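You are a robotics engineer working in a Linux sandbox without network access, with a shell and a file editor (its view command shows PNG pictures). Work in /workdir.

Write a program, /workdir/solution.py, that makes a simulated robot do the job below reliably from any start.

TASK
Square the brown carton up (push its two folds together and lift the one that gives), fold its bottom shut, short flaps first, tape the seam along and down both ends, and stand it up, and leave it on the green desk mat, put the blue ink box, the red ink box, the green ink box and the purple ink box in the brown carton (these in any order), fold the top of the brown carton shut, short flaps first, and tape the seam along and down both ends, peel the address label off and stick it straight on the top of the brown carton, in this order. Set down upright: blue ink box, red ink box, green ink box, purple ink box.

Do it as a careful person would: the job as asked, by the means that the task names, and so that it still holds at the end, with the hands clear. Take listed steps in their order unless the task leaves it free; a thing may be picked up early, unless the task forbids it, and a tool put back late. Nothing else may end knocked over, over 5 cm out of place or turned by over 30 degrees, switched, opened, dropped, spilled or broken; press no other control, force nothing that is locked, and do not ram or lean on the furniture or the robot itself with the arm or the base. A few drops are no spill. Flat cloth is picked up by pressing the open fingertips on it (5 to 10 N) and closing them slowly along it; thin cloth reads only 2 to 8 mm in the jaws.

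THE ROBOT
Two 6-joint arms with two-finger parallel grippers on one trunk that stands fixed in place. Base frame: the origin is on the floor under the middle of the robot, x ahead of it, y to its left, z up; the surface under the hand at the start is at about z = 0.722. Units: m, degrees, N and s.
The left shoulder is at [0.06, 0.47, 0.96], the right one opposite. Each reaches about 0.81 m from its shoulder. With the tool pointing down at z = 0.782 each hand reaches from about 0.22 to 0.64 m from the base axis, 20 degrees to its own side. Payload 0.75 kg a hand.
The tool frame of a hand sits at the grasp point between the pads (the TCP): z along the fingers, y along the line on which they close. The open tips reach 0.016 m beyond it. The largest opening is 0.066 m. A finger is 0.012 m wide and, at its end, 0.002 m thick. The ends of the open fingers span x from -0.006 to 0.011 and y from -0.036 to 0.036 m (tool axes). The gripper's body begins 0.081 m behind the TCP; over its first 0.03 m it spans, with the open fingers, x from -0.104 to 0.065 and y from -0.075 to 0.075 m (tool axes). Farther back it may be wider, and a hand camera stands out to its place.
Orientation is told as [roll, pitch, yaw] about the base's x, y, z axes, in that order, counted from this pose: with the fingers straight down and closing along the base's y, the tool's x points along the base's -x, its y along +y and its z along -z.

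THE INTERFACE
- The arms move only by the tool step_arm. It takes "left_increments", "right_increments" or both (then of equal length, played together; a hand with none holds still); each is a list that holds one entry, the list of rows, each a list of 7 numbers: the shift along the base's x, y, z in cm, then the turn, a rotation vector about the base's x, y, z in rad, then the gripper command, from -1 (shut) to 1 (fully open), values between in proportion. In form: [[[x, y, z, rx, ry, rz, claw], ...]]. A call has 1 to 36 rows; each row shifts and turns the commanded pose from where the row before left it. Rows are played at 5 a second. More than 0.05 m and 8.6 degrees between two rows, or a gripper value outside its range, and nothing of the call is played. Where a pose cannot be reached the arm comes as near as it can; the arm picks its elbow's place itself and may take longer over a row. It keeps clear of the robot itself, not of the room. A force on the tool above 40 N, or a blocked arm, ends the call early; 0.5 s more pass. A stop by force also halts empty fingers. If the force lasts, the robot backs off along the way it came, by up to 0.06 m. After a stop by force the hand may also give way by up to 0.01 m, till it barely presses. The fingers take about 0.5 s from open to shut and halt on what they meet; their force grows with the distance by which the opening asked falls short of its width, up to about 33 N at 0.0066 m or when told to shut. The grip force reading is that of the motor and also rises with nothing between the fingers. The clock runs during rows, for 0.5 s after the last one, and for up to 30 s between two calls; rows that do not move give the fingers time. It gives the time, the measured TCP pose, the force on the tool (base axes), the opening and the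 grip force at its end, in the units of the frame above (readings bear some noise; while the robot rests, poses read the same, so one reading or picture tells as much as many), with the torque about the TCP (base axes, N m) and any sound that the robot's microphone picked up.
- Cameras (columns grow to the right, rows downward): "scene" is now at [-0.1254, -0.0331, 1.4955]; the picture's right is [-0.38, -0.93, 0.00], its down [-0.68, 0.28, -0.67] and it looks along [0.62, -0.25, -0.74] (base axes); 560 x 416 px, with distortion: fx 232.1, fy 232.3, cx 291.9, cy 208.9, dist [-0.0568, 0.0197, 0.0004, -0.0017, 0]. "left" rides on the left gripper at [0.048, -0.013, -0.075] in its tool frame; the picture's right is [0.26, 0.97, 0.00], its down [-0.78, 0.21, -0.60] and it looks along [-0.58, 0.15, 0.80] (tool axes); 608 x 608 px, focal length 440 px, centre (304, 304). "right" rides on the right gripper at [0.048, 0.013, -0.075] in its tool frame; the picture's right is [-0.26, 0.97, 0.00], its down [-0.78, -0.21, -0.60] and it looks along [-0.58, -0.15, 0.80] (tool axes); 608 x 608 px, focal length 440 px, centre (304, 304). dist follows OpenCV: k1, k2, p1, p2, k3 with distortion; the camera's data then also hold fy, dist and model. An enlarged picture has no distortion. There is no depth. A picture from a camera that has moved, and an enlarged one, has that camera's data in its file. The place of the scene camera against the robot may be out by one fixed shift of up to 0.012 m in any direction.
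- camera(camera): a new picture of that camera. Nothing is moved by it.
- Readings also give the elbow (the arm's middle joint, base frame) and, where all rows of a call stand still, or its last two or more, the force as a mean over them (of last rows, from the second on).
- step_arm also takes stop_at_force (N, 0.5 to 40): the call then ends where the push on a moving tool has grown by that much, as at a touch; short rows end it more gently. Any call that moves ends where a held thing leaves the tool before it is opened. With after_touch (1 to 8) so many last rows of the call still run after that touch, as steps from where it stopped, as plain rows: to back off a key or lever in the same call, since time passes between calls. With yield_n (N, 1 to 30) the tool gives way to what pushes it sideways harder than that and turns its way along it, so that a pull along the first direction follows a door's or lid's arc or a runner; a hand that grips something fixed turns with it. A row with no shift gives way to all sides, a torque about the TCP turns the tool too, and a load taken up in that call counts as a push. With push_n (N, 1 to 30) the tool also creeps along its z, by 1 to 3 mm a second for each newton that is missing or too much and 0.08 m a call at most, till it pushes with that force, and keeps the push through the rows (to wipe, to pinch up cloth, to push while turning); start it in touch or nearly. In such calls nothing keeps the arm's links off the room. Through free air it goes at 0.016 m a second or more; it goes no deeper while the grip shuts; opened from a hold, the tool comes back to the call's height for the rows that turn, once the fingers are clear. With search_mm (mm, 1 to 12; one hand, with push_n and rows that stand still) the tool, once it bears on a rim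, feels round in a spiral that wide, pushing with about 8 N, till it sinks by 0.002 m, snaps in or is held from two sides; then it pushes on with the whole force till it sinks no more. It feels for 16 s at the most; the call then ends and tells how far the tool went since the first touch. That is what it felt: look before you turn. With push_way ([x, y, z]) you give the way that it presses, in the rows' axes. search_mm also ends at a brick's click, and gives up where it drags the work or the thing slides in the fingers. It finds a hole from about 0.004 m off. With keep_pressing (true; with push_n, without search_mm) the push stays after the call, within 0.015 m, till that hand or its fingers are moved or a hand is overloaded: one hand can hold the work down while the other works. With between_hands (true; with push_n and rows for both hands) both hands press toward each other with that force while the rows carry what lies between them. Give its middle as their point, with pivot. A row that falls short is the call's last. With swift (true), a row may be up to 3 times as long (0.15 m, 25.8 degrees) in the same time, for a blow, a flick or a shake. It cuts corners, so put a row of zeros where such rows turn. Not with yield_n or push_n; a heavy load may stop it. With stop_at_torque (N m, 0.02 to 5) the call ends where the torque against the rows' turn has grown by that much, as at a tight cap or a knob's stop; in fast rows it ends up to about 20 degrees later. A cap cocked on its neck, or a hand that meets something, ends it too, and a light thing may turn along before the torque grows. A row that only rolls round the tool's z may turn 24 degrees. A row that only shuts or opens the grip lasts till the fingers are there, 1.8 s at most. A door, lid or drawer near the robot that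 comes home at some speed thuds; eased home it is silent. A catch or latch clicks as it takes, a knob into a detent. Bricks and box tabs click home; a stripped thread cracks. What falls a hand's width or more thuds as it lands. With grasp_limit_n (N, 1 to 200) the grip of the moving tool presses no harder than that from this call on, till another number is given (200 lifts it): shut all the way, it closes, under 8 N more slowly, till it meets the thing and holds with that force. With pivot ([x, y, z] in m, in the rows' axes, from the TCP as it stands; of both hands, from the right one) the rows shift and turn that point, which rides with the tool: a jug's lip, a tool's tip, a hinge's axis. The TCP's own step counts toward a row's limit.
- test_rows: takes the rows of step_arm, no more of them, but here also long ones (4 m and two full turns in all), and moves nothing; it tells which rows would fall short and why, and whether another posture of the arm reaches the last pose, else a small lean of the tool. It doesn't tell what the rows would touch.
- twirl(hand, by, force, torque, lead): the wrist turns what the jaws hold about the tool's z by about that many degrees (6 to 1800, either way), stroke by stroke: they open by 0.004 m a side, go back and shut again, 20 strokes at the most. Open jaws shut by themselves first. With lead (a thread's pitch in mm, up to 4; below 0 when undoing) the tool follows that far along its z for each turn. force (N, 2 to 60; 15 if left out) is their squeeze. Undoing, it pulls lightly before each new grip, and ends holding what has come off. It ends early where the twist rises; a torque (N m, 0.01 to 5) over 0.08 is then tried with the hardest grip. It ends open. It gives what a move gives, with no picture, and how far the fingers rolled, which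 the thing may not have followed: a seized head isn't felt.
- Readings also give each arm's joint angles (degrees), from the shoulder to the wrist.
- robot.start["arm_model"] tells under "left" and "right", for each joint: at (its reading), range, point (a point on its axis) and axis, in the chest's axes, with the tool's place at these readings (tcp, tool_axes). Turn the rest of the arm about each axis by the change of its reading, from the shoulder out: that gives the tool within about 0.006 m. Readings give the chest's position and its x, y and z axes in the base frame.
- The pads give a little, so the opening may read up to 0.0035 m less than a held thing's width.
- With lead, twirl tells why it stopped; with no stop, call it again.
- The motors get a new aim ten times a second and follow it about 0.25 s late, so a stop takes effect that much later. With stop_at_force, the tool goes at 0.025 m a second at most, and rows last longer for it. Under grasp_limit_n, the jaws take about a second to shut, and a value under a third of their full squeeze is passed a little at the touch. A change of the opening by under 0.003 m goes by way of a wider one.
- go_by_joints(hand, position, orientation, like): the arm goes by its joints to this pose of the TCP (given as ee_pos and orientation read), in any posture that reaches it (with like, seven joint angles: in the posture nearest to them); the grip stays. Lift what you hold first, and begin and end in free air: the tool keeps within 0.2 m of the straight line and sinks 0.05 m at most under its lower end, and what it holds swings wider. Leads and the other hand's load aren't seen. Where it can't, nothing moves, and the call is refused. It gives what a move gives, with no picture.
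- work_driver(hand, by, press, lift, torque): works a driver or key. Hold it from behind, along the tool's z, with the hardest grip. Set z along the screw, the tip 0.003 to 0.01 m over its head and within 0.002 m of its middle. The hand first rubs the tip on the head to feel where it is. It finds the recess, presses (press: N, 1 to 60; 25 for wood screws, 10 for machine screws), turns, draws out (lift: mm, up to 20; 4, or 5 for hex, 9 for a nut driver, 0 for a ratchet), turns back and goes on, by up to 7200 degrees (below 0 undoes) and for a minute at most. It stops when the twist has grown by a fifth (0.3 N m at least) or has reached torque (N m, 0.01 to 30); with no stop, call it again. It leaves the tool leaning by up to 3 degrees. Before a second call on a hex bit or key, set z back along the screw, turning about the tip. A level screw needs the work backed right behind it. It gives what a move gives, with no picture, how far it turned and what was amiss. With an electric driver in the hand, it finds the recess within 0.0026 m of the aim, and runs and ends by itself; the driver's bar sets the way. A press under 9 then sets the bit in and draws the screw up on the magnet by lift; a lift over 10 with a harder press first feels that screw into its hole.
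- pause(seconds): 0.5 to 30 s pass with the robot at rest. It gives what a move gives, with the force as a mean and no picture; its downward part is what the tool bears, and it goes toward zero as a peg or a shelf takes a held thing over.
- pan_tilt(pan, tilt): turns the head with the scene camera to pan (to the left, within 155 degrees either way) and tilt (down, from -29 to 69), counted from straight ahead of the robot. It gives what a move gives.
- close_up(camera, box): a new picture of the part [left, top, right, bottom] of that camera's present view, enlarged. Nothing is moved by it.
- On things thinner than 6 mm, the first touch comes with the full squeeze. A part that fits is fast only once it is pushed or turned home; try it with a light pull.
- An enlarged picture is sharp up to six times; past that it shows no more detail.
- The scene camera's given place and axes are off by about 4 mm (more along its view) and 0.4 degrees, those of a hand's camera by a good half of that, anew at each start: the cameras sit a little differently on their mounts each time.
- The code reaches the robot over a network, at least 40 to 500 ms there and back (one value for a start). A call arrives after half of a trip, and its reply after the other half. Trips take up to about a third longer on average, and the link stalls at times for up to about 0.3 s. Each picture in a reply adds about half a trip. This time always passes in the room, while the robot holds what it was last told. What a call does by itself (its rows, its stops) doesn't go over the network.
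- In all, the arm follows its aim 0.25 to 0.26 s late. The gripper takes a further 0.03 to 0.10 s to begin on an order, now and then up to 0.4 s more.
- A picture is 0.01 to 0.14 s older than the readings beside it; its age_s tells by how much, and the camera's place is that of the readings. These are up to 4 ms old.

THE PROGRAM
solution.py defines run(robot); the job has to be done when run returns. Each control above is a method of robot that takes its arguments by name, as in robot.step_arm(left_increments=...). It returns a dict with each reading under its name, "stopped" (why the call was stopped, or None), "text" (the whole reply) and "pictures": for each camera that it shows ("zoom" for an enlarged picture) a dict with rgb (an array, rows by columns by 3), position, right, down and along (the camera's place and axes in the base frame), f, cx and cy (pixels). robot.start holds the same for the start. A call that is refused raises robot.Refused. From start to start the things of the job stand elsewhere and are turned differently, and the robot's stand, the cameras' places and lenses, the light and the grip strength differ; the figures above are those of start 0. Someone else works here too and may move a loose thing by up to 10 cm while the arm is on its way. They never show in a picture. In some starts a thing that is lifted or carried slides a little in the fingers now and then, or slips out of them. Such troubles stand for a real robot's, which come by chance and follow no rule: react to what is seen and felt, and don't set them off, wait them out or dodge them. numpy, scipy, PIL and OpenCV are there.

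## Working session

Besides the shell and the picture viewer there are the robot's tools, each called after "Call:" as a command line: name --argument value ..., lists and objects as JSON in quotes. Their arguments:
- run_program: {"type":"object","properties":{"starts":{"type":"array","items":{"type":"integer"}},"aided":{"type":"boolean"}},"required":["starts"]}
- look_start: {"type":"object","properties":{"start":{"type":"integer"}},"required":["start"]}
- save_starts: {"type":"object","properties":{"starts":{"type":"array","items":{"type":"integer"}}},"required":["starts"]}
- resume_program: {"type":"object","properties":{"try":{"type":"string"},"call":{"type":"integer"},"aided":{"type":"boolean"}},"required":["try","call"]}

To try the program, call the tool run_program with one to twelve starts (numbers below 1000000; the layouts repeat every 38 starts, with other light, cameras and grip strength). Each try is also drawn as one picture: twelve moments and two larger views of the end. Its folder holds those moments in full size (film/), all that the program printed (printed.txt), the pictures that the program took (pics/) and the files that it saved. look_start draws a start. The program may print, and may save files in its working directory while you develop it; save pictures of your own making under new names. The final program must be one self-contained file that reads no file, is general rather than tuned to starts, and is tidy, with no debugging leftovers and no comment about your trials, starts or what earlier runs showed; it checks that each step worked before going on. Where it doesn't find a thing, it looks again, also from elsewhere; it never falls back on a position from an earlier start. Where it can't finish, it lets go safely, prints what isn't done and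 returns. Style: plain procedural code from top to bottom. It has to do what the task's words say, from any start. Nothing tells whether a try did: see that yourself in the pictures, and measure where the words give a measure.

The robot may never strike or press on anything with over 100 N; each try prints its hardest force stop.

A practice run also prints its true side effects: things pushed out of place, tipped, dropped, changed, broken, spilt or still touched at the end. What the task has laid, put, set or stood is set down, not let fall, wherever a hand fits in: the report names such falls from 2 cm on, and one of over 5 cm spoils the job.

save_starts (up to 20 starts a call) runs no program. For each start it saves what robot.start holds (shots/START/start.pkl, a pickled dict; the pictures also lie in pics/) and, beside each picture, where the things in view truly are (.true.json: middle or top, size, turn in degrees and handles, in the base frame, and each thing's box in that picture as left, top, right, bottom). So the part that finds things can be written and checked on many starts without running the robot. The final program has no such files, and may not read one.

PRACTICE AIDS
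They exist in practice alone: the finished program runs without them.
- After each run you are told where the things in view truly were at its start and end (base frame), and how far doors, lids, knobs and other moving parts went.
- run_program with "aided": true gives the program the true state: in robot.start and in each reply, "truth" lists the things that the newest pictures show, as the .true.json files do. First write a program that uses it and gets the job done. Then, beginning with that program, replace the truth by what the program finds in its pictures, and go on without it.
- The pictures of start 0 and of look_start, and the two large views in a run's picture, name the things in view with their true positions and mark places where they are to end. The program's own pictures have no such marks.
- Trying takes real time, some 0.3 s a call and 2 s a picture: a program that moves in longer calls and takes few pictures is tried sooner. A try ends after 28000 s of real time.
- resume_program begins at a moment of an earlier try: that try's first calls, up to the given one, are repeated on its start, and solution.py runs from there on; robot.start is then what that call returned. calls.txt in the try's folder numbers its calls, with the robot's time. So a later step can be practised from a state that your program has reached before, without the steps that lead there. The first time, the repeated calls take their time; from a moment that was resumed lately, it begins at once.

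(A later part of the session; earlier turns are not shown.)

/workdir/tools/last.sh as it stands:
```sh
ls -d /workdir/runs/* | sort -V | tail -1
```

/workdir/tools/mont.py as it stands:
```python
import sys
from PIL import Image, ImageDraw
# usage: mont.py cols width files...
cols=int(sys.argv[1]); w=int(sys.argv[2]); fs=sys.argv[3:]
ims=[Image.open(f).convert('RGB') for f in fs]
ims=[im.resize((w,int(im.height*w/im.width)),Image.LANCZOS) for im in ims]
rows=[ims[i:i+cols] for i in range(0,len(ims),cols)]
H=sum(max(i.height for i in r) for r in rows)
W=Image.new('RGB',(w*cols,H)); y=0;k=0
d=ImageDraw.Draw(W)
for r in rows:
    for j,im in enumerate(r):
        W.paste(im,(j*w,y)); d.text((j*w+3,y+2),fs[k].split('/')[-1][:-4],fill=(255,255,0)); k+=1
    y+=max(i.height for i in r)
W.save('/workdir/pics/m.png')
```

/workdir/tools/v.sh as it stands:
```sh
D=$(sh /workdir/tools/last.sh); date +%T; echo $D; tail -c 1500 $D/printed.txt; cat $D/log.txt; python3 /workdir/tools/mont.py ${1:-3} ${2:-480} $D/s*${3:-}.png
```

```bash
cd /workdir && sh tools/v.sh 6 300
```

```text
05:23:21
/workdir/runs/048_start11
resumed (0.0, 0, '046_start11')
   box unseen {}
59 carton 535 -275 -119 no truth q 98 2 1 x1
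60 red tape gun 563 -551 749 
61 address label 611 60 795 err 2 0 0 y-0 tilt0
62 blue ink box 447 -18 751 err -1 0 -1 y1 tilt3
63 red ink box 515 41 751 err 2 0 0 y-1 tilt0
64 green ink box 364 28 751 err -3 1 0 y2 tilt0
83 purple ink box 466 118 751 err 0 -3 0 y-1 tilt0
== mark survey call 84 t 167.9
84 choose path_to_ink l(2,15,0.066) r1.00 0s
86 blue ink box 448 -18 751 err 0 0 -1 y-0 tilt3
94 choose set_ink_down l(359 129 751,-60,0.085) r1.00 0s
105 blue ink box 451 -18 751 err 1 1 -1 y0 tilt3
105 choose path_to_ink l(3,30,0.066) r0.91 0s
107 red ink box 514 41 751 err 0 -1 0 y1 tilt0
115 choose set_ink_down l(359 129 751,-90,0.085) r1.00 0s
128 red ink box 518 41 751 err 2 0 0 y-2 tilt0
128 choose path_to_ink l(0,0,0.066) r1.00 0s
130 green ink box 369 28 751 err 2 1 0 y-0 tilt0
136 choose set_ink_down l(359 129 751,-60,0.085) r1.00 0s
144 green ink box 367 29 751 err -1 1 0 y3 tilt0
144 choose push_flat_carton r(610 -397 722,-717 697 0,0.09,0) r1.00 0s
146 carton 534 -276 -119 err 2 -1 0 y0.2 t0 skew 2/2 flaps 0 0 0 0 / - 0 0 0 (- 0 - 0) q 98 2 2 x1
149 ground {'r': 1.6}
152 carton 457 -221 -113 err 2 -1 0 y-0.1 t0 skew 2/2 flaps 0 0 0 0 / - 0 0 1 (- 0 - 0) q 98 1 3 x1
152 choose push_flat_carton r(433 -475 722,619 785 0,0.06,0) r1.00 0s
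154 carton 458 -221 -113 err 2 -1 0 y-0.1 t0 skew 2/2 flaps 0 0 0 0 / - 0 0 1 (0 - - 0) q 98 1 2 x1
157 ground {'r': 1.4}
160 carton 443 -182 -102 err 2 -1 0 y-0.4 t0 skew 2/2 flaps 0 0 0 0 / - 0 0 1 (0 - - 0) q 98 1 1 x1
160 choose push_flat_carton r(408 -422 722,669 744 0,0.015,0) r1.00 0s
162 carton 443 -182 -102 err 2 -1 0 y-0.3 t0 skew 2/2 flaps 0 0 0 0 / - 0 - 1 (0 0 - 0) q 98 1 1 x1
165 ground {'r': 1.9}
168 carton 443 -173 -100 err 3 0 0 y-0.1 t0 skew 2/2 flaps 0 0 0 0 / - 0 - 0 (0 0 0 0) q 98 1 1 x1
168 choose push_flat_carton r(281 -375 722,908 -419 0,0.045,0) r0.91 0s
170 carton 442 -174 -100 err 2 -1 0 y0.0 t0 skew 2/2 flaps 0 0 0 0 / - - - 0 (0 0 0 0) q 94 1 2 x1
173 ground {'r': -2.0}
176 carton 431 -159 -84 err 2 -1 0 y0.2 t0 skew 2/2 flaps 0 0 0 0 / - - 0 0 (- 0 0 0) q 97 1 1 x1
176 choose squeeze_open l(42,-90,0) r0.45 r(30,90,0) r1.00 0s
176 choose path_to_ink l(0,15,0.066) r1.00 0s
178 blue ink box 450 -20 751 err 0 -1 -1 y1 tilt3
186 choose set_ink_down l(359 129 751,-60,0.085) r1.00 0s
199 blue ink box 454 -18 751 err 1 1 -1 y1 tilt3
199 choose path_to_ink l(0,0,0.066) r1.00 0s
202 green ink box 369 30 751 err 1 1 0 y5 tilt0
207 choose set_ink_down l(359 129 751,-60,0.085) r1.00 0s
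218 green ink box 368 31 751 err -1 1 0 y2 tilt0
218 choose squeeze_open l(42,-90,0) r0.45 r(30,90,0) r1.00 0s
218 choose path_to_ink l(0,15,0.066) r0.98 0s
220 blue ink box 453 -20 751 err 1 -1 -1 y0 tilt3
225 choose set_ink_down l(359 129 751,-60,0.085) r1.00 0s
234 blue ink box 458 -22 751 err 1 0 -1 y0 tilt3
234 choose path_to_ink l(0,0,0.066) r1.00 0s
237 green ink box 370 31 751 err 1 1 0 y3 tilt0
245 choose set_ink_down l(359 129 751,-60,0.085) r1.00 0s
256 green ink box 370 31 751 err -1 0 0 y1 tilt0
256 choose squeeze_open l(42,-90,0) r0.45 r(30,90,0) r1.00 0s
256 choose path_to_ink l(0,15,0.066) r0.82 0s
258 blue ink box 457 -24 751 err 1 -1 -1 y0 tilt3
266 choose set_ink_down l(359 129 751,-60,0.085) r1.00 0s
279 blue ink box 459 -23 751 err 1 0 -1 y0 tilt3
279 choose path_to_ink l(0,0,0.066) r1.00 0s
282 green ink box 371 32 751 err 0 1 0 y3 tilt0
291 choose path_to_ink l(0,0,0.066) r1.00 0s
294 green ink box 373 30 751 err 0 -1 0 y-0 tilt0
298 choose set_ink_down l(359 129 751,-60,0.085) r1.00 0s
309 green ink box 374 29 751 err 0 0 0 y1 tilt0
309 choose squeeze_open l(42,-90,0) r0.45 r(30,90,0) r1.00 0s
309 choose path_to_ink l(0,15,0.066) r0.81 0s
311 blue ink box 458 -24 751 err 1 -1 -1 y-0 tilt3
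319 choose set_ink_down l(359 129 751,-60,0.085) r1.00 0s
329 blue ink box 461 -23 751 err 1 0 -1 y1 tilt3
329 choose path_to_ink l(0,0,0.066) r1.00 0s
332 green ink box 375 30 751 err 2 1 0 y3 tilt0
337 choose set_ink_down l(359 129 751,-60,0.085) r1.00 0s
345 green ink box 376 31 751 err 0 1 0 y0 tilt0
345 choose squeeze_open l(42,-90,0) r0.45 r(30,90,0) r1.00 0s
345 choose path_to_ink l(0,15,0.066) r0.74 0s
347 blue ink box 461 -23 751 err 0 -1 -1 y1 tilt3
351 choose set_ink_down l(359 129 751,-60,0.085) r1.00 0s
364 blue ink box 462 -24 751 err 1 1 -1 y1 tilt3
364 choose path_to_ink l(0,0,0.066) r1.00 0s
367 green ink box 377 31 751 err 1 1 0 y3 tilt0
375 choose set_ink_down l(359 129 751,-60,0.085) r1.00 0s
384 green ink box 378 32 751 err 1 1 0 y-0 tilt0
384 choose squeeze_open l(42,-90,0) r0.45 r(30,90,0) r1.00 0s
384 choose path_to_ink l(0,15,0.066) r0.68 0s
386 blue ink box 462 -25 751 err 0 0 -1 y0 tilt3
394 choose set_ink_down l(359 129 751,-60,0.085) r1.00 0s
407 blue ink box 468 -24 751 err 2 1 -1 y1 tilt3
407 choose path_to_ink l(0,0,0.066) r1.00 0s
410 green ink box 378 32 751 err 1 1 0 y1 tilt0
416 choose set_ink_down l(359 129 751,-60,0.085) r1.00 0s
424 green ink box 377 31 751 err 1 1 0 y1 tilt0
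Traceback (most recent call last):
  File "/workdir/dev/harness.py", line 190, in steps
    try: f(); mark(name)
         ~^^
  File "/workdir/src/60_carton.py", line 104, in square_up
    squeeze_open(height)
    ~~~~~~~~~~~~^^^^^^^^
  File "/workdir/src/60_carton.py", line 67, in squeeze_open
    paths = get_ready("square the carton", path_of, choices, see_carton, ["desk"], ["carton"])
  File "/workdir/src/25_plan.py", line 89, in get_ready
    raise Stuck("things keep moving before I can " + task)
harness.Stuck: things keep moving before I can square the carton
```

```bash
cd /workdir && wc -l src/*.py dev/*.py && cat src/10_kin.py
```

```text
  237 src/10_kin.py
  256 src/20_move.py
   89 src/25_plan.py
  265 src/30_see.py
  315 src/40_things.py
   81 src/45_find.py
  115 src/50_inks.py
  167 src/60_carton.py
  198 dev/harness.py
   49 dev/kin.py
  107 dev/lib0.py
   20 dev/off.py
 1899 total
"""Set up a flat carton, tape its bottom, pack four ink boxes, tape its top and label it."""
from itertools import product
from types import SimpleNamespace as Record

import cv2
import numpy as np
from scipy import ndimage
from scipy.optimize import least_squares
from scipy.spatial.transform import Rotation

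HANDS = ("left", "right")
X, Y, Z = np.eye(3)
MAT_Z, TABLE_Z = 0.722, 0.720
MAT_SIZE = np.array([0.30, 0.40])

# All that is known at the moment: the robot, its newest readings, both arms and the things.
W = Record()


class Stuck(Exception):
    """A step could not be done."""


# ---------------------------------------------------------------- geometry

def unit(v):
    v = np.asarray(v, float)
    return v / np.linalg.norm(v)


def dist(a, b):
    return float(np.linalg.norm(np.subtract(a, b)))


def cos(degrees):
    return np.cos(np.radians(degrees))


def sin(degrees):
    return np.sin(np.radians(degrees))


def wrap(angle, period=360.0):
    return (angle + period / 2) % period - period / 2


def heading(yaw):
    return np.array([cos(yaw), sin(yaw), 0.0])


def yaw_of(v):
    return float(np.degrees(np.arctan2(v[1], v[0])))


def from_rotvec(v):
    return cv2.Rodrigues(np.array(v, float))[0]


def to_rotvec(R):
    return Rotation.from_matrix(R).as_rotvec()


def turn(axis, degrees):
    return from_rotvec(unit(axis) * np.radians(degrees))


def angle_between(R1, R2):
    return float(np.degrees(np.arccos(np.clip((np.trace(R1.T @ R2) - 1) / 2, -1, 1))))


def frame(z, x=None, y=None):
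    """Axes with the given z, and with x (or y) as near as can be to the given direction."""
    z = unit(z)
    x = unit(np.cross(y, z) if x is None else x - z * (z @ x))
    return np.column_stack([x, np.cross(z, x), z])


def leaning(yaw, lean, roll=0.0):
    """Tool axes: fingers down, then swung by lean toward yaw; at roll 0 the camera is below."""
    return turn(Z, yaw) @ turn(Y, -lean) @ np.diag([-1.0, 1, -1]) @ turn(Z, roll)


# ---------------------------------------------------------------- arm model

SHOULDER = {"left": np.array([0.06, 0.47, 0.96]), "right": np.array([0.06, -0.47, 0.96])}
JOINT_SIGN = {"left": np.array([-1.0, 1, 1, -1, 1, -1]), "right": np.ones(6)}
JOINT_LOW = np.array([-175.0, -104, 14, -175, -105, -175])
JOINT_HIGH = np.array([175.0, 70, 178, 175, 126, 175])
UPPER_ARM, FOREARM, HAND_LENGTH, UPPER_ARM_RISE = 0.30584, 0.3, 0.1998, 78.78
JOINT_GIVE = np.array([0.72, 0.147, 0.12, 0.9, 0.5, 5.5])  # degrees per N m
TIP = 0.016
FLANGE_TO_TOOL = np.array([[0.0, 0, 1], [0, 1, 0], [-1, 0, 0]])
# Errors of an arm: six joint zeros, its foot's shift and tilt, two link lengths, camera mount.
ARM_ERROR_SPREAD = np.array([0.7, 0.7, 0.7, 2, 2, 2, 0.004, 0.004, 0.003, 0.006, 0.006, 0.001, 0.001,
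                             0.003, 0.003, 0.003, 0.004, 0.004, 0.004])
NO_ERROR = np.zeros(len(ARM_ERROR_SPREAD))


def chain(hand, q, error=NO_ERROR):
    """Fingertip place, tool axes, joint axes and joint places at these joint angles."""
    q = q + error[:6]
    shoulder = SHOULDER[hand] + error[6:9]
    R1 = from_rotvec([error[9], error[10], 0]) @ turn(Z, q[0])
    R3 = R1 @ turn(Y, q[1] + q[2] - 90)
    R4 = R3 @ turn(X, q[3])
    R = R4 @ turn(Y, q[4]) @ turn(X, q[5]) @ FLANGE_TO_TOOL
    rise = UPPER_ARM_RISE - q[1]
    elbow = shoulder + (UPPER_ARM + error[11]) * (R1 @ [cos(rise), 0, sin(rise)])
    wrist = elbow + (FOREARM + error[12]) * R3[:, 0]
    axes = np.array([R1[:, 2], R1[:, 1], R1[:, 1], R3[:, 0], R4[:, 1], R[:, 2]])
    places = np.array([shoulder, shoulder, elbow, wrist, wrist, wrist])
    return wrist + (HAND_LENGTH + TIP) * R[:, 2], R, axes, places


def postures(hand, p, R):
    """Both sets of joint angles that put the fingertips at p; none if that is out of reach."""
    error = W.arm[hand].error
    foot = from_rotvec([error[9], error[10], 0])
    wrist = foot.T @ (p - (HAND_LENGTH + TIP) * R[:, 2] - SHOULDER[hand] - error[6:9])
    a, b, c = UPPER_ARM + error[11], FOREARM + error[12], np.linalg.norm(wrist)
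    if not 0.1 < c < a + b:
        return []
    line = np.degrees(np.arcsin(wrist[2] / c))
    upper = line + np.degrees(np.arccos((a * a + c * c - b * b) / (2 * a * c)))
    fore = line - np.degrees(np.arccos((b * b + c * c - a * a) / (2 * b * c)))
    q1, q2 = yaw_of(wrist), UPPER_ARM_RISE - upper
    M = (foot @ turn(Z, q1) @ turn(Y, -fore)).T @ R @ FLANGE_TO_TOOL.T
    q4, q5, q6 = np.degrees([np.arctan2(M[1, 0], -M[2, 0]), np.arccos(np.clip(M[0, 0], -1, 1)),
                             np.arctan2(M[0, 1], M[0, 2])])
    return [wrap(np.array([q1, q2, 90 - q2 - fore, *wrist_angles]) - error[:6])
            for wrist_angles in ((q4, q5, q6), (q4 + 180, -q5, q6 + 180))]


def posture_near(hand, p, R, near):
    options = [near + wrap(q - near) for q in postures(hand, p, R)]
    return min(options, key=lambda q: np.abs(q - near).sum(), default=None)


def joint_room(q):
    """Degrees left to the nearest end of a joint."""
    return -99.0 if q is None else float(min((q - JOINT_LOW).min(), (JOINT_HIGH - q).min()))


def joint_lag(hand, q, way):
    """Degrees by which the joints rest off their command after moving that way (+1 or -1)."""
    p, R, axes, places = chain(hand, q)
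    masses = [(0.8, p - 0.126 * R[:, 2] - 0.01 * R[:, 0], 6),
              (0.85, 0.35 * places[2] + 0.65 * places[3], 3),
              (0.8, 0.3 * places[1] + 0.7 * places[2], 2)]
    load = W.arm[hand].load
    if load:
        masses.append((load.mass, p + R @ load.centre, 6))
        p = p + R @ load.contact
    torque = np.zeros(6)
    for mass, centre, joints in masses:
        lever = centre - places[:joints]
        torque[:joints] += 9.8 * mass * (lever[:, 0] * axes[:joints, 1] - lever[:, 1] * axes[:joints, 0])
    sag = np.array([0, 0.147, 0.12, 0.9, 0.45, 1.5]) * torque
    friction = np.array([0.08, 0.05, 0.05, 0.17, 0.22, 0.2])
    friction = friction + np.array([0, 0.095, 0.09, 0.2, 0.2, 0.5]) * np.abs(torque)
    pushed = JOINT_GIVE * (np.cross(p - places, W.arm[hand].push) * axes).sum(1)
    return sag - way * friction - pushed


# ---------------------------------------------------------------- clearance

def grid(xs, ys, zs, radius):
    return [(x, y, z, radius) for x in xs for y in ys for z in zs]


# Balls (x, y, z, radius) that cover the gripper's body, in tool axes from the fingertips.
BODY_BALLS = np.array(
    grid((-0.013, 0.013), np.linspace(-0.063, 0.063, 8), (-0.108, -0.122), 0.014)
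    + grid((0.035, 0.053), (-0.011, 0.011), (-0.099,), 0.013)
    + grid((-0.098,), (-0.012, 0.012), (-0.125, -0.14), 0.018)
    + grid((-0.078, -0.05), (0,), (-0.138,), 0.024)
    + grid((-0.02,), (0,), (-0.125,), 0.026)
    + grid((0,), (0,), (-0.15, -0.18, -0.21), 0.034))


def finger_balls(gap):
    balls = []
    for back in np.linspace(0.003, 0.087, 15):
        half = min(0.003 + 0.32 * back, 0.026)
        thick = min(0.4 * back, 0.023)
        middle = 0.0025 * (1 - back / 0.1)
        sides = [side * (gap / 2 + out) for side in (-1, 1) for out in (0.003, thick)]
        balls += grid((middle - half, middle + half), sides, (-back,), 0.003)
    return np.array(balls)


def arm_balls(hand, q, gap=None, load=True):
    """Balls that cover the forearm and the hand; the fingers only if their gap is given."""
    p, R, _, places = chain(hand, q, W.arm[hand].error)
    parts = [BODY_BALLS] if gap is None else [BODY_BALLS, finger_balls(gap)]
    if load and W.arm[hand].load:
        parts.append(W.arm[hand].load.balls)
    balls = np.vstack(parts)
    balls[:, :3] = p + balls[:, :3] @ R.T
    forearm = np.column_stack([np.linspace(places[2], places[3], 9), np.full(9, 0.042)])
    return np.vstack([balls, forearm])


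def block(centre, axes, size):
    return Record(centre=np.array(centre, float), axes=axes, half=np.array(size) / 2)


def gap_to_blocks(balls, blocks):
    least = 1.0
    for b in blocks:
        beyond = np.abs((balls[:, :3] - b.centre) @ b.axes) - b.half
        outside = np.linalg.norm(np.maximum(beyond, 0), axis=1) + np.minimum(beyond.max(1), 0)
        least = min(least, (outside - balls[:, 3]).min())
    return float(least)


def gap_between(a, b):
    square = (a[:, None, 0] - b[:, 0]) ** 2 + (a[:, None, 1] - b[:, 1]) ** 2 + (a[:, None, 2] - b[:, 2]) ** 2
    return float((np.sqrt(square) - a[:, 3:] - b[:, 3]).min())


def obstacles(*except_for):
    return [b for name, blocks in W.blocks.items() if name not in except_for for b in blocks]


def other(hand):
    return HANDS[hand == "left"]


def clearance(hand, q, gap=None, ignore=(), load=True):
    """Distance from the arm in that posture to the things about and to the other arm."""
    balls = arm_balls(hand, q, gap, load)
    least = gap_to_blocks(balls, obstacles(*ignore))
    if "arm" not in ignore:
        mate = W.arm[other(hand)]
        least = min(least, gap_between(balls, arm_balls(other(hand), mate.q, mate.gap)) - 0.01)
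    return least
```

```bash
cd /workdir && cat src/20_move.py src/25_plan.py
```

```text
# ---------------------------------------------------------------- moving

OPEN = 0.066
PARKED = {"left": np.array([10.0, -20, 95, 0, 95, 0]), "right": np.array([-35.0, -20, 95, 0, 95, 0])}


def note(reply):
    W.reading = reply
    W.heard += (reply.get("heard") or "").replace(",", " ").split()
    return reply


def read_joints(hand):
    return np.delete(W.reading[hand + "_joint angles"], 2) * JOINT_SIGN[hand]


def read_pose(hand):
    R = Rotation.from_euler("xyz", W.reading[hand + "_orientation"], degrees=True).as_matrix()
    return np.array(W.reading[hand + "_ee_pos"]), R @ np.diag([-1.0, 1, -1])


def where(hand):
    """The true place of the fingertips and the true tool axes."""
    return chain(hand, read_joints(hand), W.arm[hand].error)[:2]


def force(hand):
    return np.array(W.reading[hand + "_ft_force"])


def jaw_gap(hand):
    return W.reading[hand + "_finger_gap"]


def tcp_pose(hand, q):
    p, R = chain(hand, q)[:2]
    return p - TIP * R[:, 2], R


def adopt_measured(hand):
    arm = W.arm[hand]
    arm.command, arm.q, arm.trim = read_pose(hand), read_joints(hand), np.zeros(6)
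    arm.p, arm.R = where(hand)


def row_to(hand, q, gap):
    """The row that brings the joints to q, with their lag allowed for."""
    arm = W.arm[hand]
    arm.way = np.clip(arm.way + (q - arm.q) / 0.25, -1, 1)
    p, R = tcp_pose(hand, q - joint_lag(hand, q, arm.way) + arm.trim)
    shift, spin = p - arm.command[0], to_rotvec(R @ arm.command[1].T)
    shift *= min(1, 0.0495 / (np.linalg.norm(shift) + 1e-9))
    spin *= min(1, 0.148 / (np.linalg.norm(spin) + 1e-9))
    arm.command = arm.command[0] + shift, from_rotvec(spin) @ arm.command[1]
    arm.q, arm.gap = q, gap
    arm.p, arm.R = chain(hand, q, arm.error)[:2]
    return [float(v) for v in (*(100 * shift), *spin, np.clip(2 * gap / OPEN - 1, -1, 1))]


def play(steps, rest=0, **options):
    """Play lists of (joint angles, gap) for one or both hands; False if the robot stopped."""
    count = max(map(len, steps.values())) + rest
    for first in range(0, count, 36):
        span = range(first, min(first + 36, count))
        rows = {hand + "_increments": [[row_to(hand, *path[min(i, len(path) - 1)]) for i in span]]
                for hand, path in steps.items()}
        if note(W.robot.step_arm(**rows, **options))["stopped"]:
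            for hand in steps:
                adopt_measured(hand)
            return False
    return True


def pose(p=None, R=None, gap=None):
    """A way point for the fingertips; what is left out stays as it is."""
    return Record(p=p, R=R, gap=gap)


def straight_steps(paths, speed, spin_speed, start=None):
    """Joint steps along straight lines through the way points; None if they cannot be reached."""
    now = start or {hand: W.arm[hand] for hand in paths}
    now = {hand: Record(p=a.p, R=a.R, gap=a.gap, q=a.q) for hand, a in now.items()}
    steps = {hand: [] for hand in paths}
    for i in range(max(map(len, paths.values()))):
        ends, seconds = {}, 0.0
        for hand, path in paths.items():
            a, b = now[hand], path[min(i, len(path) - 1)]
            b = pose(*(old if new is None else new for old, new in zip((a.p, a.R, a.gap), (b.p, b.R, b.gap))))
            seconds = max(seconds, dist(a.p, b.p) / speed, angle_between(a.R, b.R) / spin_speed)
            ends[hand] = b
        count = max(1, int(np.ceil(5 * seconds - 0.01)))
        for hand, b in ends.items():
            a = now[hand]
            b.q, spin = a.q, to_rotvec(b.R @ a.R.T)
            for t in np.arange(1, count + 1) / count:
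                b.q = posture_near(hand, a.p + t * (b.p - a.p), from_rotvec(t * spin) @ a.R, b.q)
                if joint_room(b.q) < 0:
                    return None
                steps[hand].append((b.q, a.gap + t * (b.gap - a.gap)))
        now = ends
    return steps


def move_both(paths, speed=0.1, spin_speed=30.0, rest=0, **options):
    steps = straight_steps(paths, speed, spin_speed)
    if steps is None:
        raise Stuck("a place is out of reach")
    return play(steps, rest, **options)


def move(hand, *path, **options):
    return move_both({hand: path}, **options)


def shift(hand, by, **options):
    return move(hand, pose(W.arm[hand].p + by), **options)


def set_jaws(hand, gap, rest=3, **options):
    return play({hand: [(W.arm[hand].q, gap)]}, rest, **options)


def settle(*hands, within=0.0015):
    """In free air, trim the command until the fingertips are where they should be."""
    for _ in range(4):
        off = [h for h in hands
               if dist(where(h)[0], W.arm[h].p) > within or angle_between(where(h)[1], W.arm[h].R) > 1.0]
        if not off:
            return
        for hand in off:
            W.arm[hand].trim = W.arm[hand].trim + 0.9 * (W.arm[hand].q - read_joints(hand))
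        play({hand: [(W.arm[hand].q, W.arm[hand].gap)] for hand in off}, rest=1)


def wait(seconds):
    note(W.robot.pause(seconds=seconds))


def relax(*hands):
    for hand in hands:
        W.arm[hand].push = np.zeros(3)


def feel_ground(*hands):
    """Set the fingertips down on what is just below them; gives how much too high each hand is read."""
    for hand in hands:
        W.arm[hand].push = -4 * Z
    ground = {hand: ground_at(W.arm[hand].p, 0.003) for hand in hands}
    move_both({hand: [pose(at_height(W.arm[hand].p, ground[hand]))] for hand in hands}, speed=0.03, rest=2)
    felt = {hand: where(hand)[0][2] for hand in hands}
    relax(*hands)
    move_both({hand: [pose(at_height(W.arm[hand].p, felt[hand] + 0.001))] for hand in hands})
    return {hand: felt[hand] - ground[hand] for hand in hands}


def lean_in(hand, limit, share=0.8):
    """In touch with something, raise the push by what it takes to bring the fingertips to their aim."""
    arm = W.arm[hand]
    p, _, axes, places = chain(hand, arm.q)
    levers = np.cross(axes, p - places)
    give = levers.T @ np.diag(np.radians(JOINT_GIVE)) @ levers
    arm.push = arm.push + share * np.linalg.solve(give, arm.p - where(hand)[0])
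    arm.push *= min(1, limit / (np.linalg.norm(arm.push) + 1e-9))


def joint_steps(hand, corners, gap, speed):
    """Joint steps along straight lines in joint space, eased in and out."""
    steps, legs = [], []
    for a, b in zip(corners, corners[1:]):
        if a[4] * b[4] < 0:  # Through the stretched wrist only that one joint may move.
            straight, bend = a + (b - a) * a[4] / (a[4] - b[4]), np.eye(6)[4] * 9 * np.sign(a[4])
            legs += [(a, straight + bend), (straight + bend, straight - bend), (straight - bend, b)]
        else:
            legs.append((a, b))
    for a, b in legs:
        poses = [chain(hand, q)[:2] for q in np.linspace(a, b, 7)]
        pace = max(max(dist(p[0], q[0]) / speed, angle_between(p[1], q[1]) / (200 * speed))
                   for p, q in zip(poses, poses[1:]))
        count = int(max(30 * pace, np.abs(b - a).max() / 9)) + 1
        shares = np.cumsum([0.5] + [1.0] * count + [0.5])
        steps += [(a + (b - a) * t, gap) for t in shares / shares[-1]]
    return steps


def lifted(hand, q, height):
    """A posture with the same wrist angles and the wrist higher, and drawn in if need be."""
    rise = np.degrees(height / 0.45)
    return np.clip(q + [0, -1.3 * rise, 0.5 * rise, 0, 0.8 * rise * cos(q[3]), 0], JOINT_LOW + 2, JOINT_HIGH - 2)


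def plan_route(hand, goal, gap):
    """Corners of the shortest of a few routes in joint space that keeps clear of everything."""
    start = W.arm[hand].q
    routes = [[start, goal]]
    for height in (0.06, 0.13, 0.22):
        a, b = lifted(hand, start, height), lifted(hand, goal, height)
        routes += [[start, b, goal], [start, a, goal], [start, a, b, goal]]
    for height in (0.06, 0.13, 0.22):
        a, b = lifted(hand, start, height), lifted(hand, goal, height)
        aside = PARKED[hand][:3]
        routes.append([start, a, np.r_[aside, a[3:]], np.r_[aside, b[3:]], b, goal])
    ends = [(q, clearance(hand, q, gap)) for q in (start, goal)]
    best, best_lack = None, 1.0
    for route in routes:
        lack = 0.0
        for q, _ in joint_steps(hand, route, gap, 0.12):
            wanted = min([0.035] + [room - 0.002 + 0.001 * np.abs(q - end).max() for end, room in ends])
            lack = max(lack, wanted - clearance(hand, q, gap))
            if lack >= best_lack:
                break
        if lack < best_lack:
            best, best_lack = route, lack
        if lack == 0:
            break
    if best_lack > 0.03:
        raise Stuck("the %s arm finds no free way" % hand)
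    return best


def travel(hand, goal, gap=None, speed=0.18):
    """Go to these joint angles through free air."""
    gap = W.arm[hand].gap if gap is None else gap
    for _ in range(3):
        W.arm[hand].trim = np.zeros(6)
        went = play({hand: joint_steps(hand, plan_route(hand, goal, gap), gap, speed)})
        if not went and W.arm[hand].load:
            return False
        if went:
            if np.abs(read_joints(hand) - goal).max() > 4 or dist(where(hand)[0], W.arm[hand].p) > 0.015:
                go_by_joints(hand, goal)
            return True
    raise Stuck("the %s arm is blocked" % hand)


def go_by_joints(hand, q):
    """Let the robot take the arm to these joint angles, which also makes its command known."""
    arm = W.arm[hand]
    arm.way, arm.trim = np.clip((q - read_joints(hand)) / 2, -1, 1), np.zeros(6)
    p, R = tcp_pose(hand, q - joint_lag(hand, q, arm.way))
    angles = Rotation.from_matrix(R @ np.diag([-1.0, 1, -1])).as_euler("xyz", degrees=True)
    try:
        note(W.robot.go_by_joints(hand=hand, position=p.tolist(), orientation=angles.tolist(),
                                  like=np.insert(q * JOINT_SIGN[hand], 2, 0).tolist()))
    except W.robot.Refused as refusal:
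        adopt_measured(hand)
        raise Stuck("the %s arm cannot get to where it is needed" % hand) from refusal
    arm.command, arm.q = (p, R), q
    arm.p, arm.R = chain(hand, q, arm.error)[:2]
    if W.reading["stopped"]:
        adopt_measured(hand)


def park(*hands):
    for hand in hands:
        if np.abs(W.arm[hand].q - PARKED[hand]).max() > 1:
            travel(hand, PARKED[hand])
# ---------------------------------------------------------------- choosing how to hold the hands

def room_along(hand, steps, touching, ignore, enough):
    """The room (1 is ample, 0 is none) that the joints and the fixed things leave, and that the ink boxes leave."""
    angles = np.array([q for q, _ in steps])
    room = min(1.0, joint_room(angles) / 8, (angles[:, 2].min() - 22) / 12, (np.abs(angles[:, 4]).min() - 8) / 10)
    loose = [name for name in W.inks if name not in (*touching, *W.packed)]
    inks, ink_room = [b for name in loose for b in W.blocks[name]], 1.0
    for_body, for_fingers = obstacles(*ignore, *loose), obstacles(*ignore, *loose, *touching)
    for q, gap in steps[::-1]:
        if room <= enough:
            break
        whole = arm_balls(hand, q, gap)
        room = min(room, gap_to_blocks(arm_balls(hand, q, load=False), for_body) / 0.012,
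                   gap_to_blocks(whole, for_fingers) / 0.008)
        ink_room = min(ink_room, gap_to_blocks(whole, inks) / 0.01)
    return room, ink_room


def ways_for(hand, path_of, choices, touching, ignore, count, move_inks):
    """The best few of the choices (which come best liked first), each with its joint steps."""
    ways = []
    for rank, choice in enumerate(choices):
        path, dislike = path_of(hand, *choice), 0.3 * rank / len(choices)
        worst = ways[-1].score + dislike if len(ways) == count else 0.0
        if worst > 0.9:
            break
        for q in postures(hand, path[0].p, path[0].R):
            steps = straight_steps({hand: path}, 0.15, 50.0, {hand: Record(q=q, **vars(path[0]))})
            if steps:
                room, ink_room = room_along(hand, steps[hand], touching, ignore, max(worst, 0.0))
                room = min(room, max(ink_room, 0.45 * room) if move_inks else ink_room)
                if room > 0:
                    score = room - dislike - 0.0005 * np.abs(q - W.arm[hand].q)[3:].max()
                    ways.append(Record(choice=choice, steps=steps[hand], room=room, score=score))
        ways = sorted(ways, key=lambda way: -way.score)[:count]
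    return ways


def choose(path_of, choices, touching=(), ignore=(), move_inks=True):
    """For one or both hands, the choice whose path (path_of(hand, *choice)) has most room; None if none has any."""
    count = 1 if len(choices) == 1 else 6
    ways = {hand: ways_for(hand, path_of, choices[hand], touching, ignore, count, move_inks) for hand in choices}
    if not all(ways.values()):
        return None
    if len(ways) == 1:
        return {hand: ways[hand][0] for hand in ways}
    for hand in HANDS:
        for way in ways[hand]:
            way.balls = [arm_balls(hand, *way.steps[i]) for i in np.linspace(0, len(way.steps) - 1, 5).astype(int)]

    def score(pair):
        apart = min(gap_between(a, b) for a, b in zip(pair[0].balls, pair[1].balls))
        return min(pair[0].score, pair[1].score, apart / 0.025) + 0.1 * (pair[0].score + pair[1].score) * (apart > 0)

    best = max(product(ways["left"], ways["right"]), key=score)
    return dict(zip(HANDS, best)) if score(best) > 0 else None


def go_to_start(ways):
    for hand, way in ways.items():
        q, gap = way.steps[0]
        mate = W.arm[other(hand)]
        mate_balls = arm_balls(other(hand), mate.q, mate.gap)
        steps = way.steps if len(ways) == 1 else way.steps[:hand == "left"]
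        if any(gap_between(arm_balls(hand, *step), mate_balls) < 0.04 for step in steps):
            park(other(hand))
        if not travel(hand, q, gap):
            return False
    return True


def get_ready(task, path_of, choices, look_again, touching=(), ignore=(), move_inks=True):
    """Bring the hands to the start of their best paths, and give these paths as a fresh look shows them."""
    for _ in range(6):
        ways = choose(path_of, choices, touching, ignore, move_inks)
        if ways is None:
            raise Stuck("there is no room to " + task)
        swept = np.vstack([arm_balls(hand, *step) for hand, way in ways.items() for step in way.steps])
        if move_inks and make_room(swept, 0.004, touching):
            continue
        planned = {hand: path_of(hand, *way.choice) for hand, way in ways.items()}
        go_to_start(ways)
        look_again()
        paths = {hand: path_of(hand, *way.choice) for hand, way in ways.items()}
        if all(dist(W.arm[hand].p, paths[hand][0].p) < 0.012 and angle_between(planned[hand][0].R, paths[hand][0].R) < 8
               for hand in ways):
            return paths
    raise Stuck("things keep moving before I can " + task)
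```

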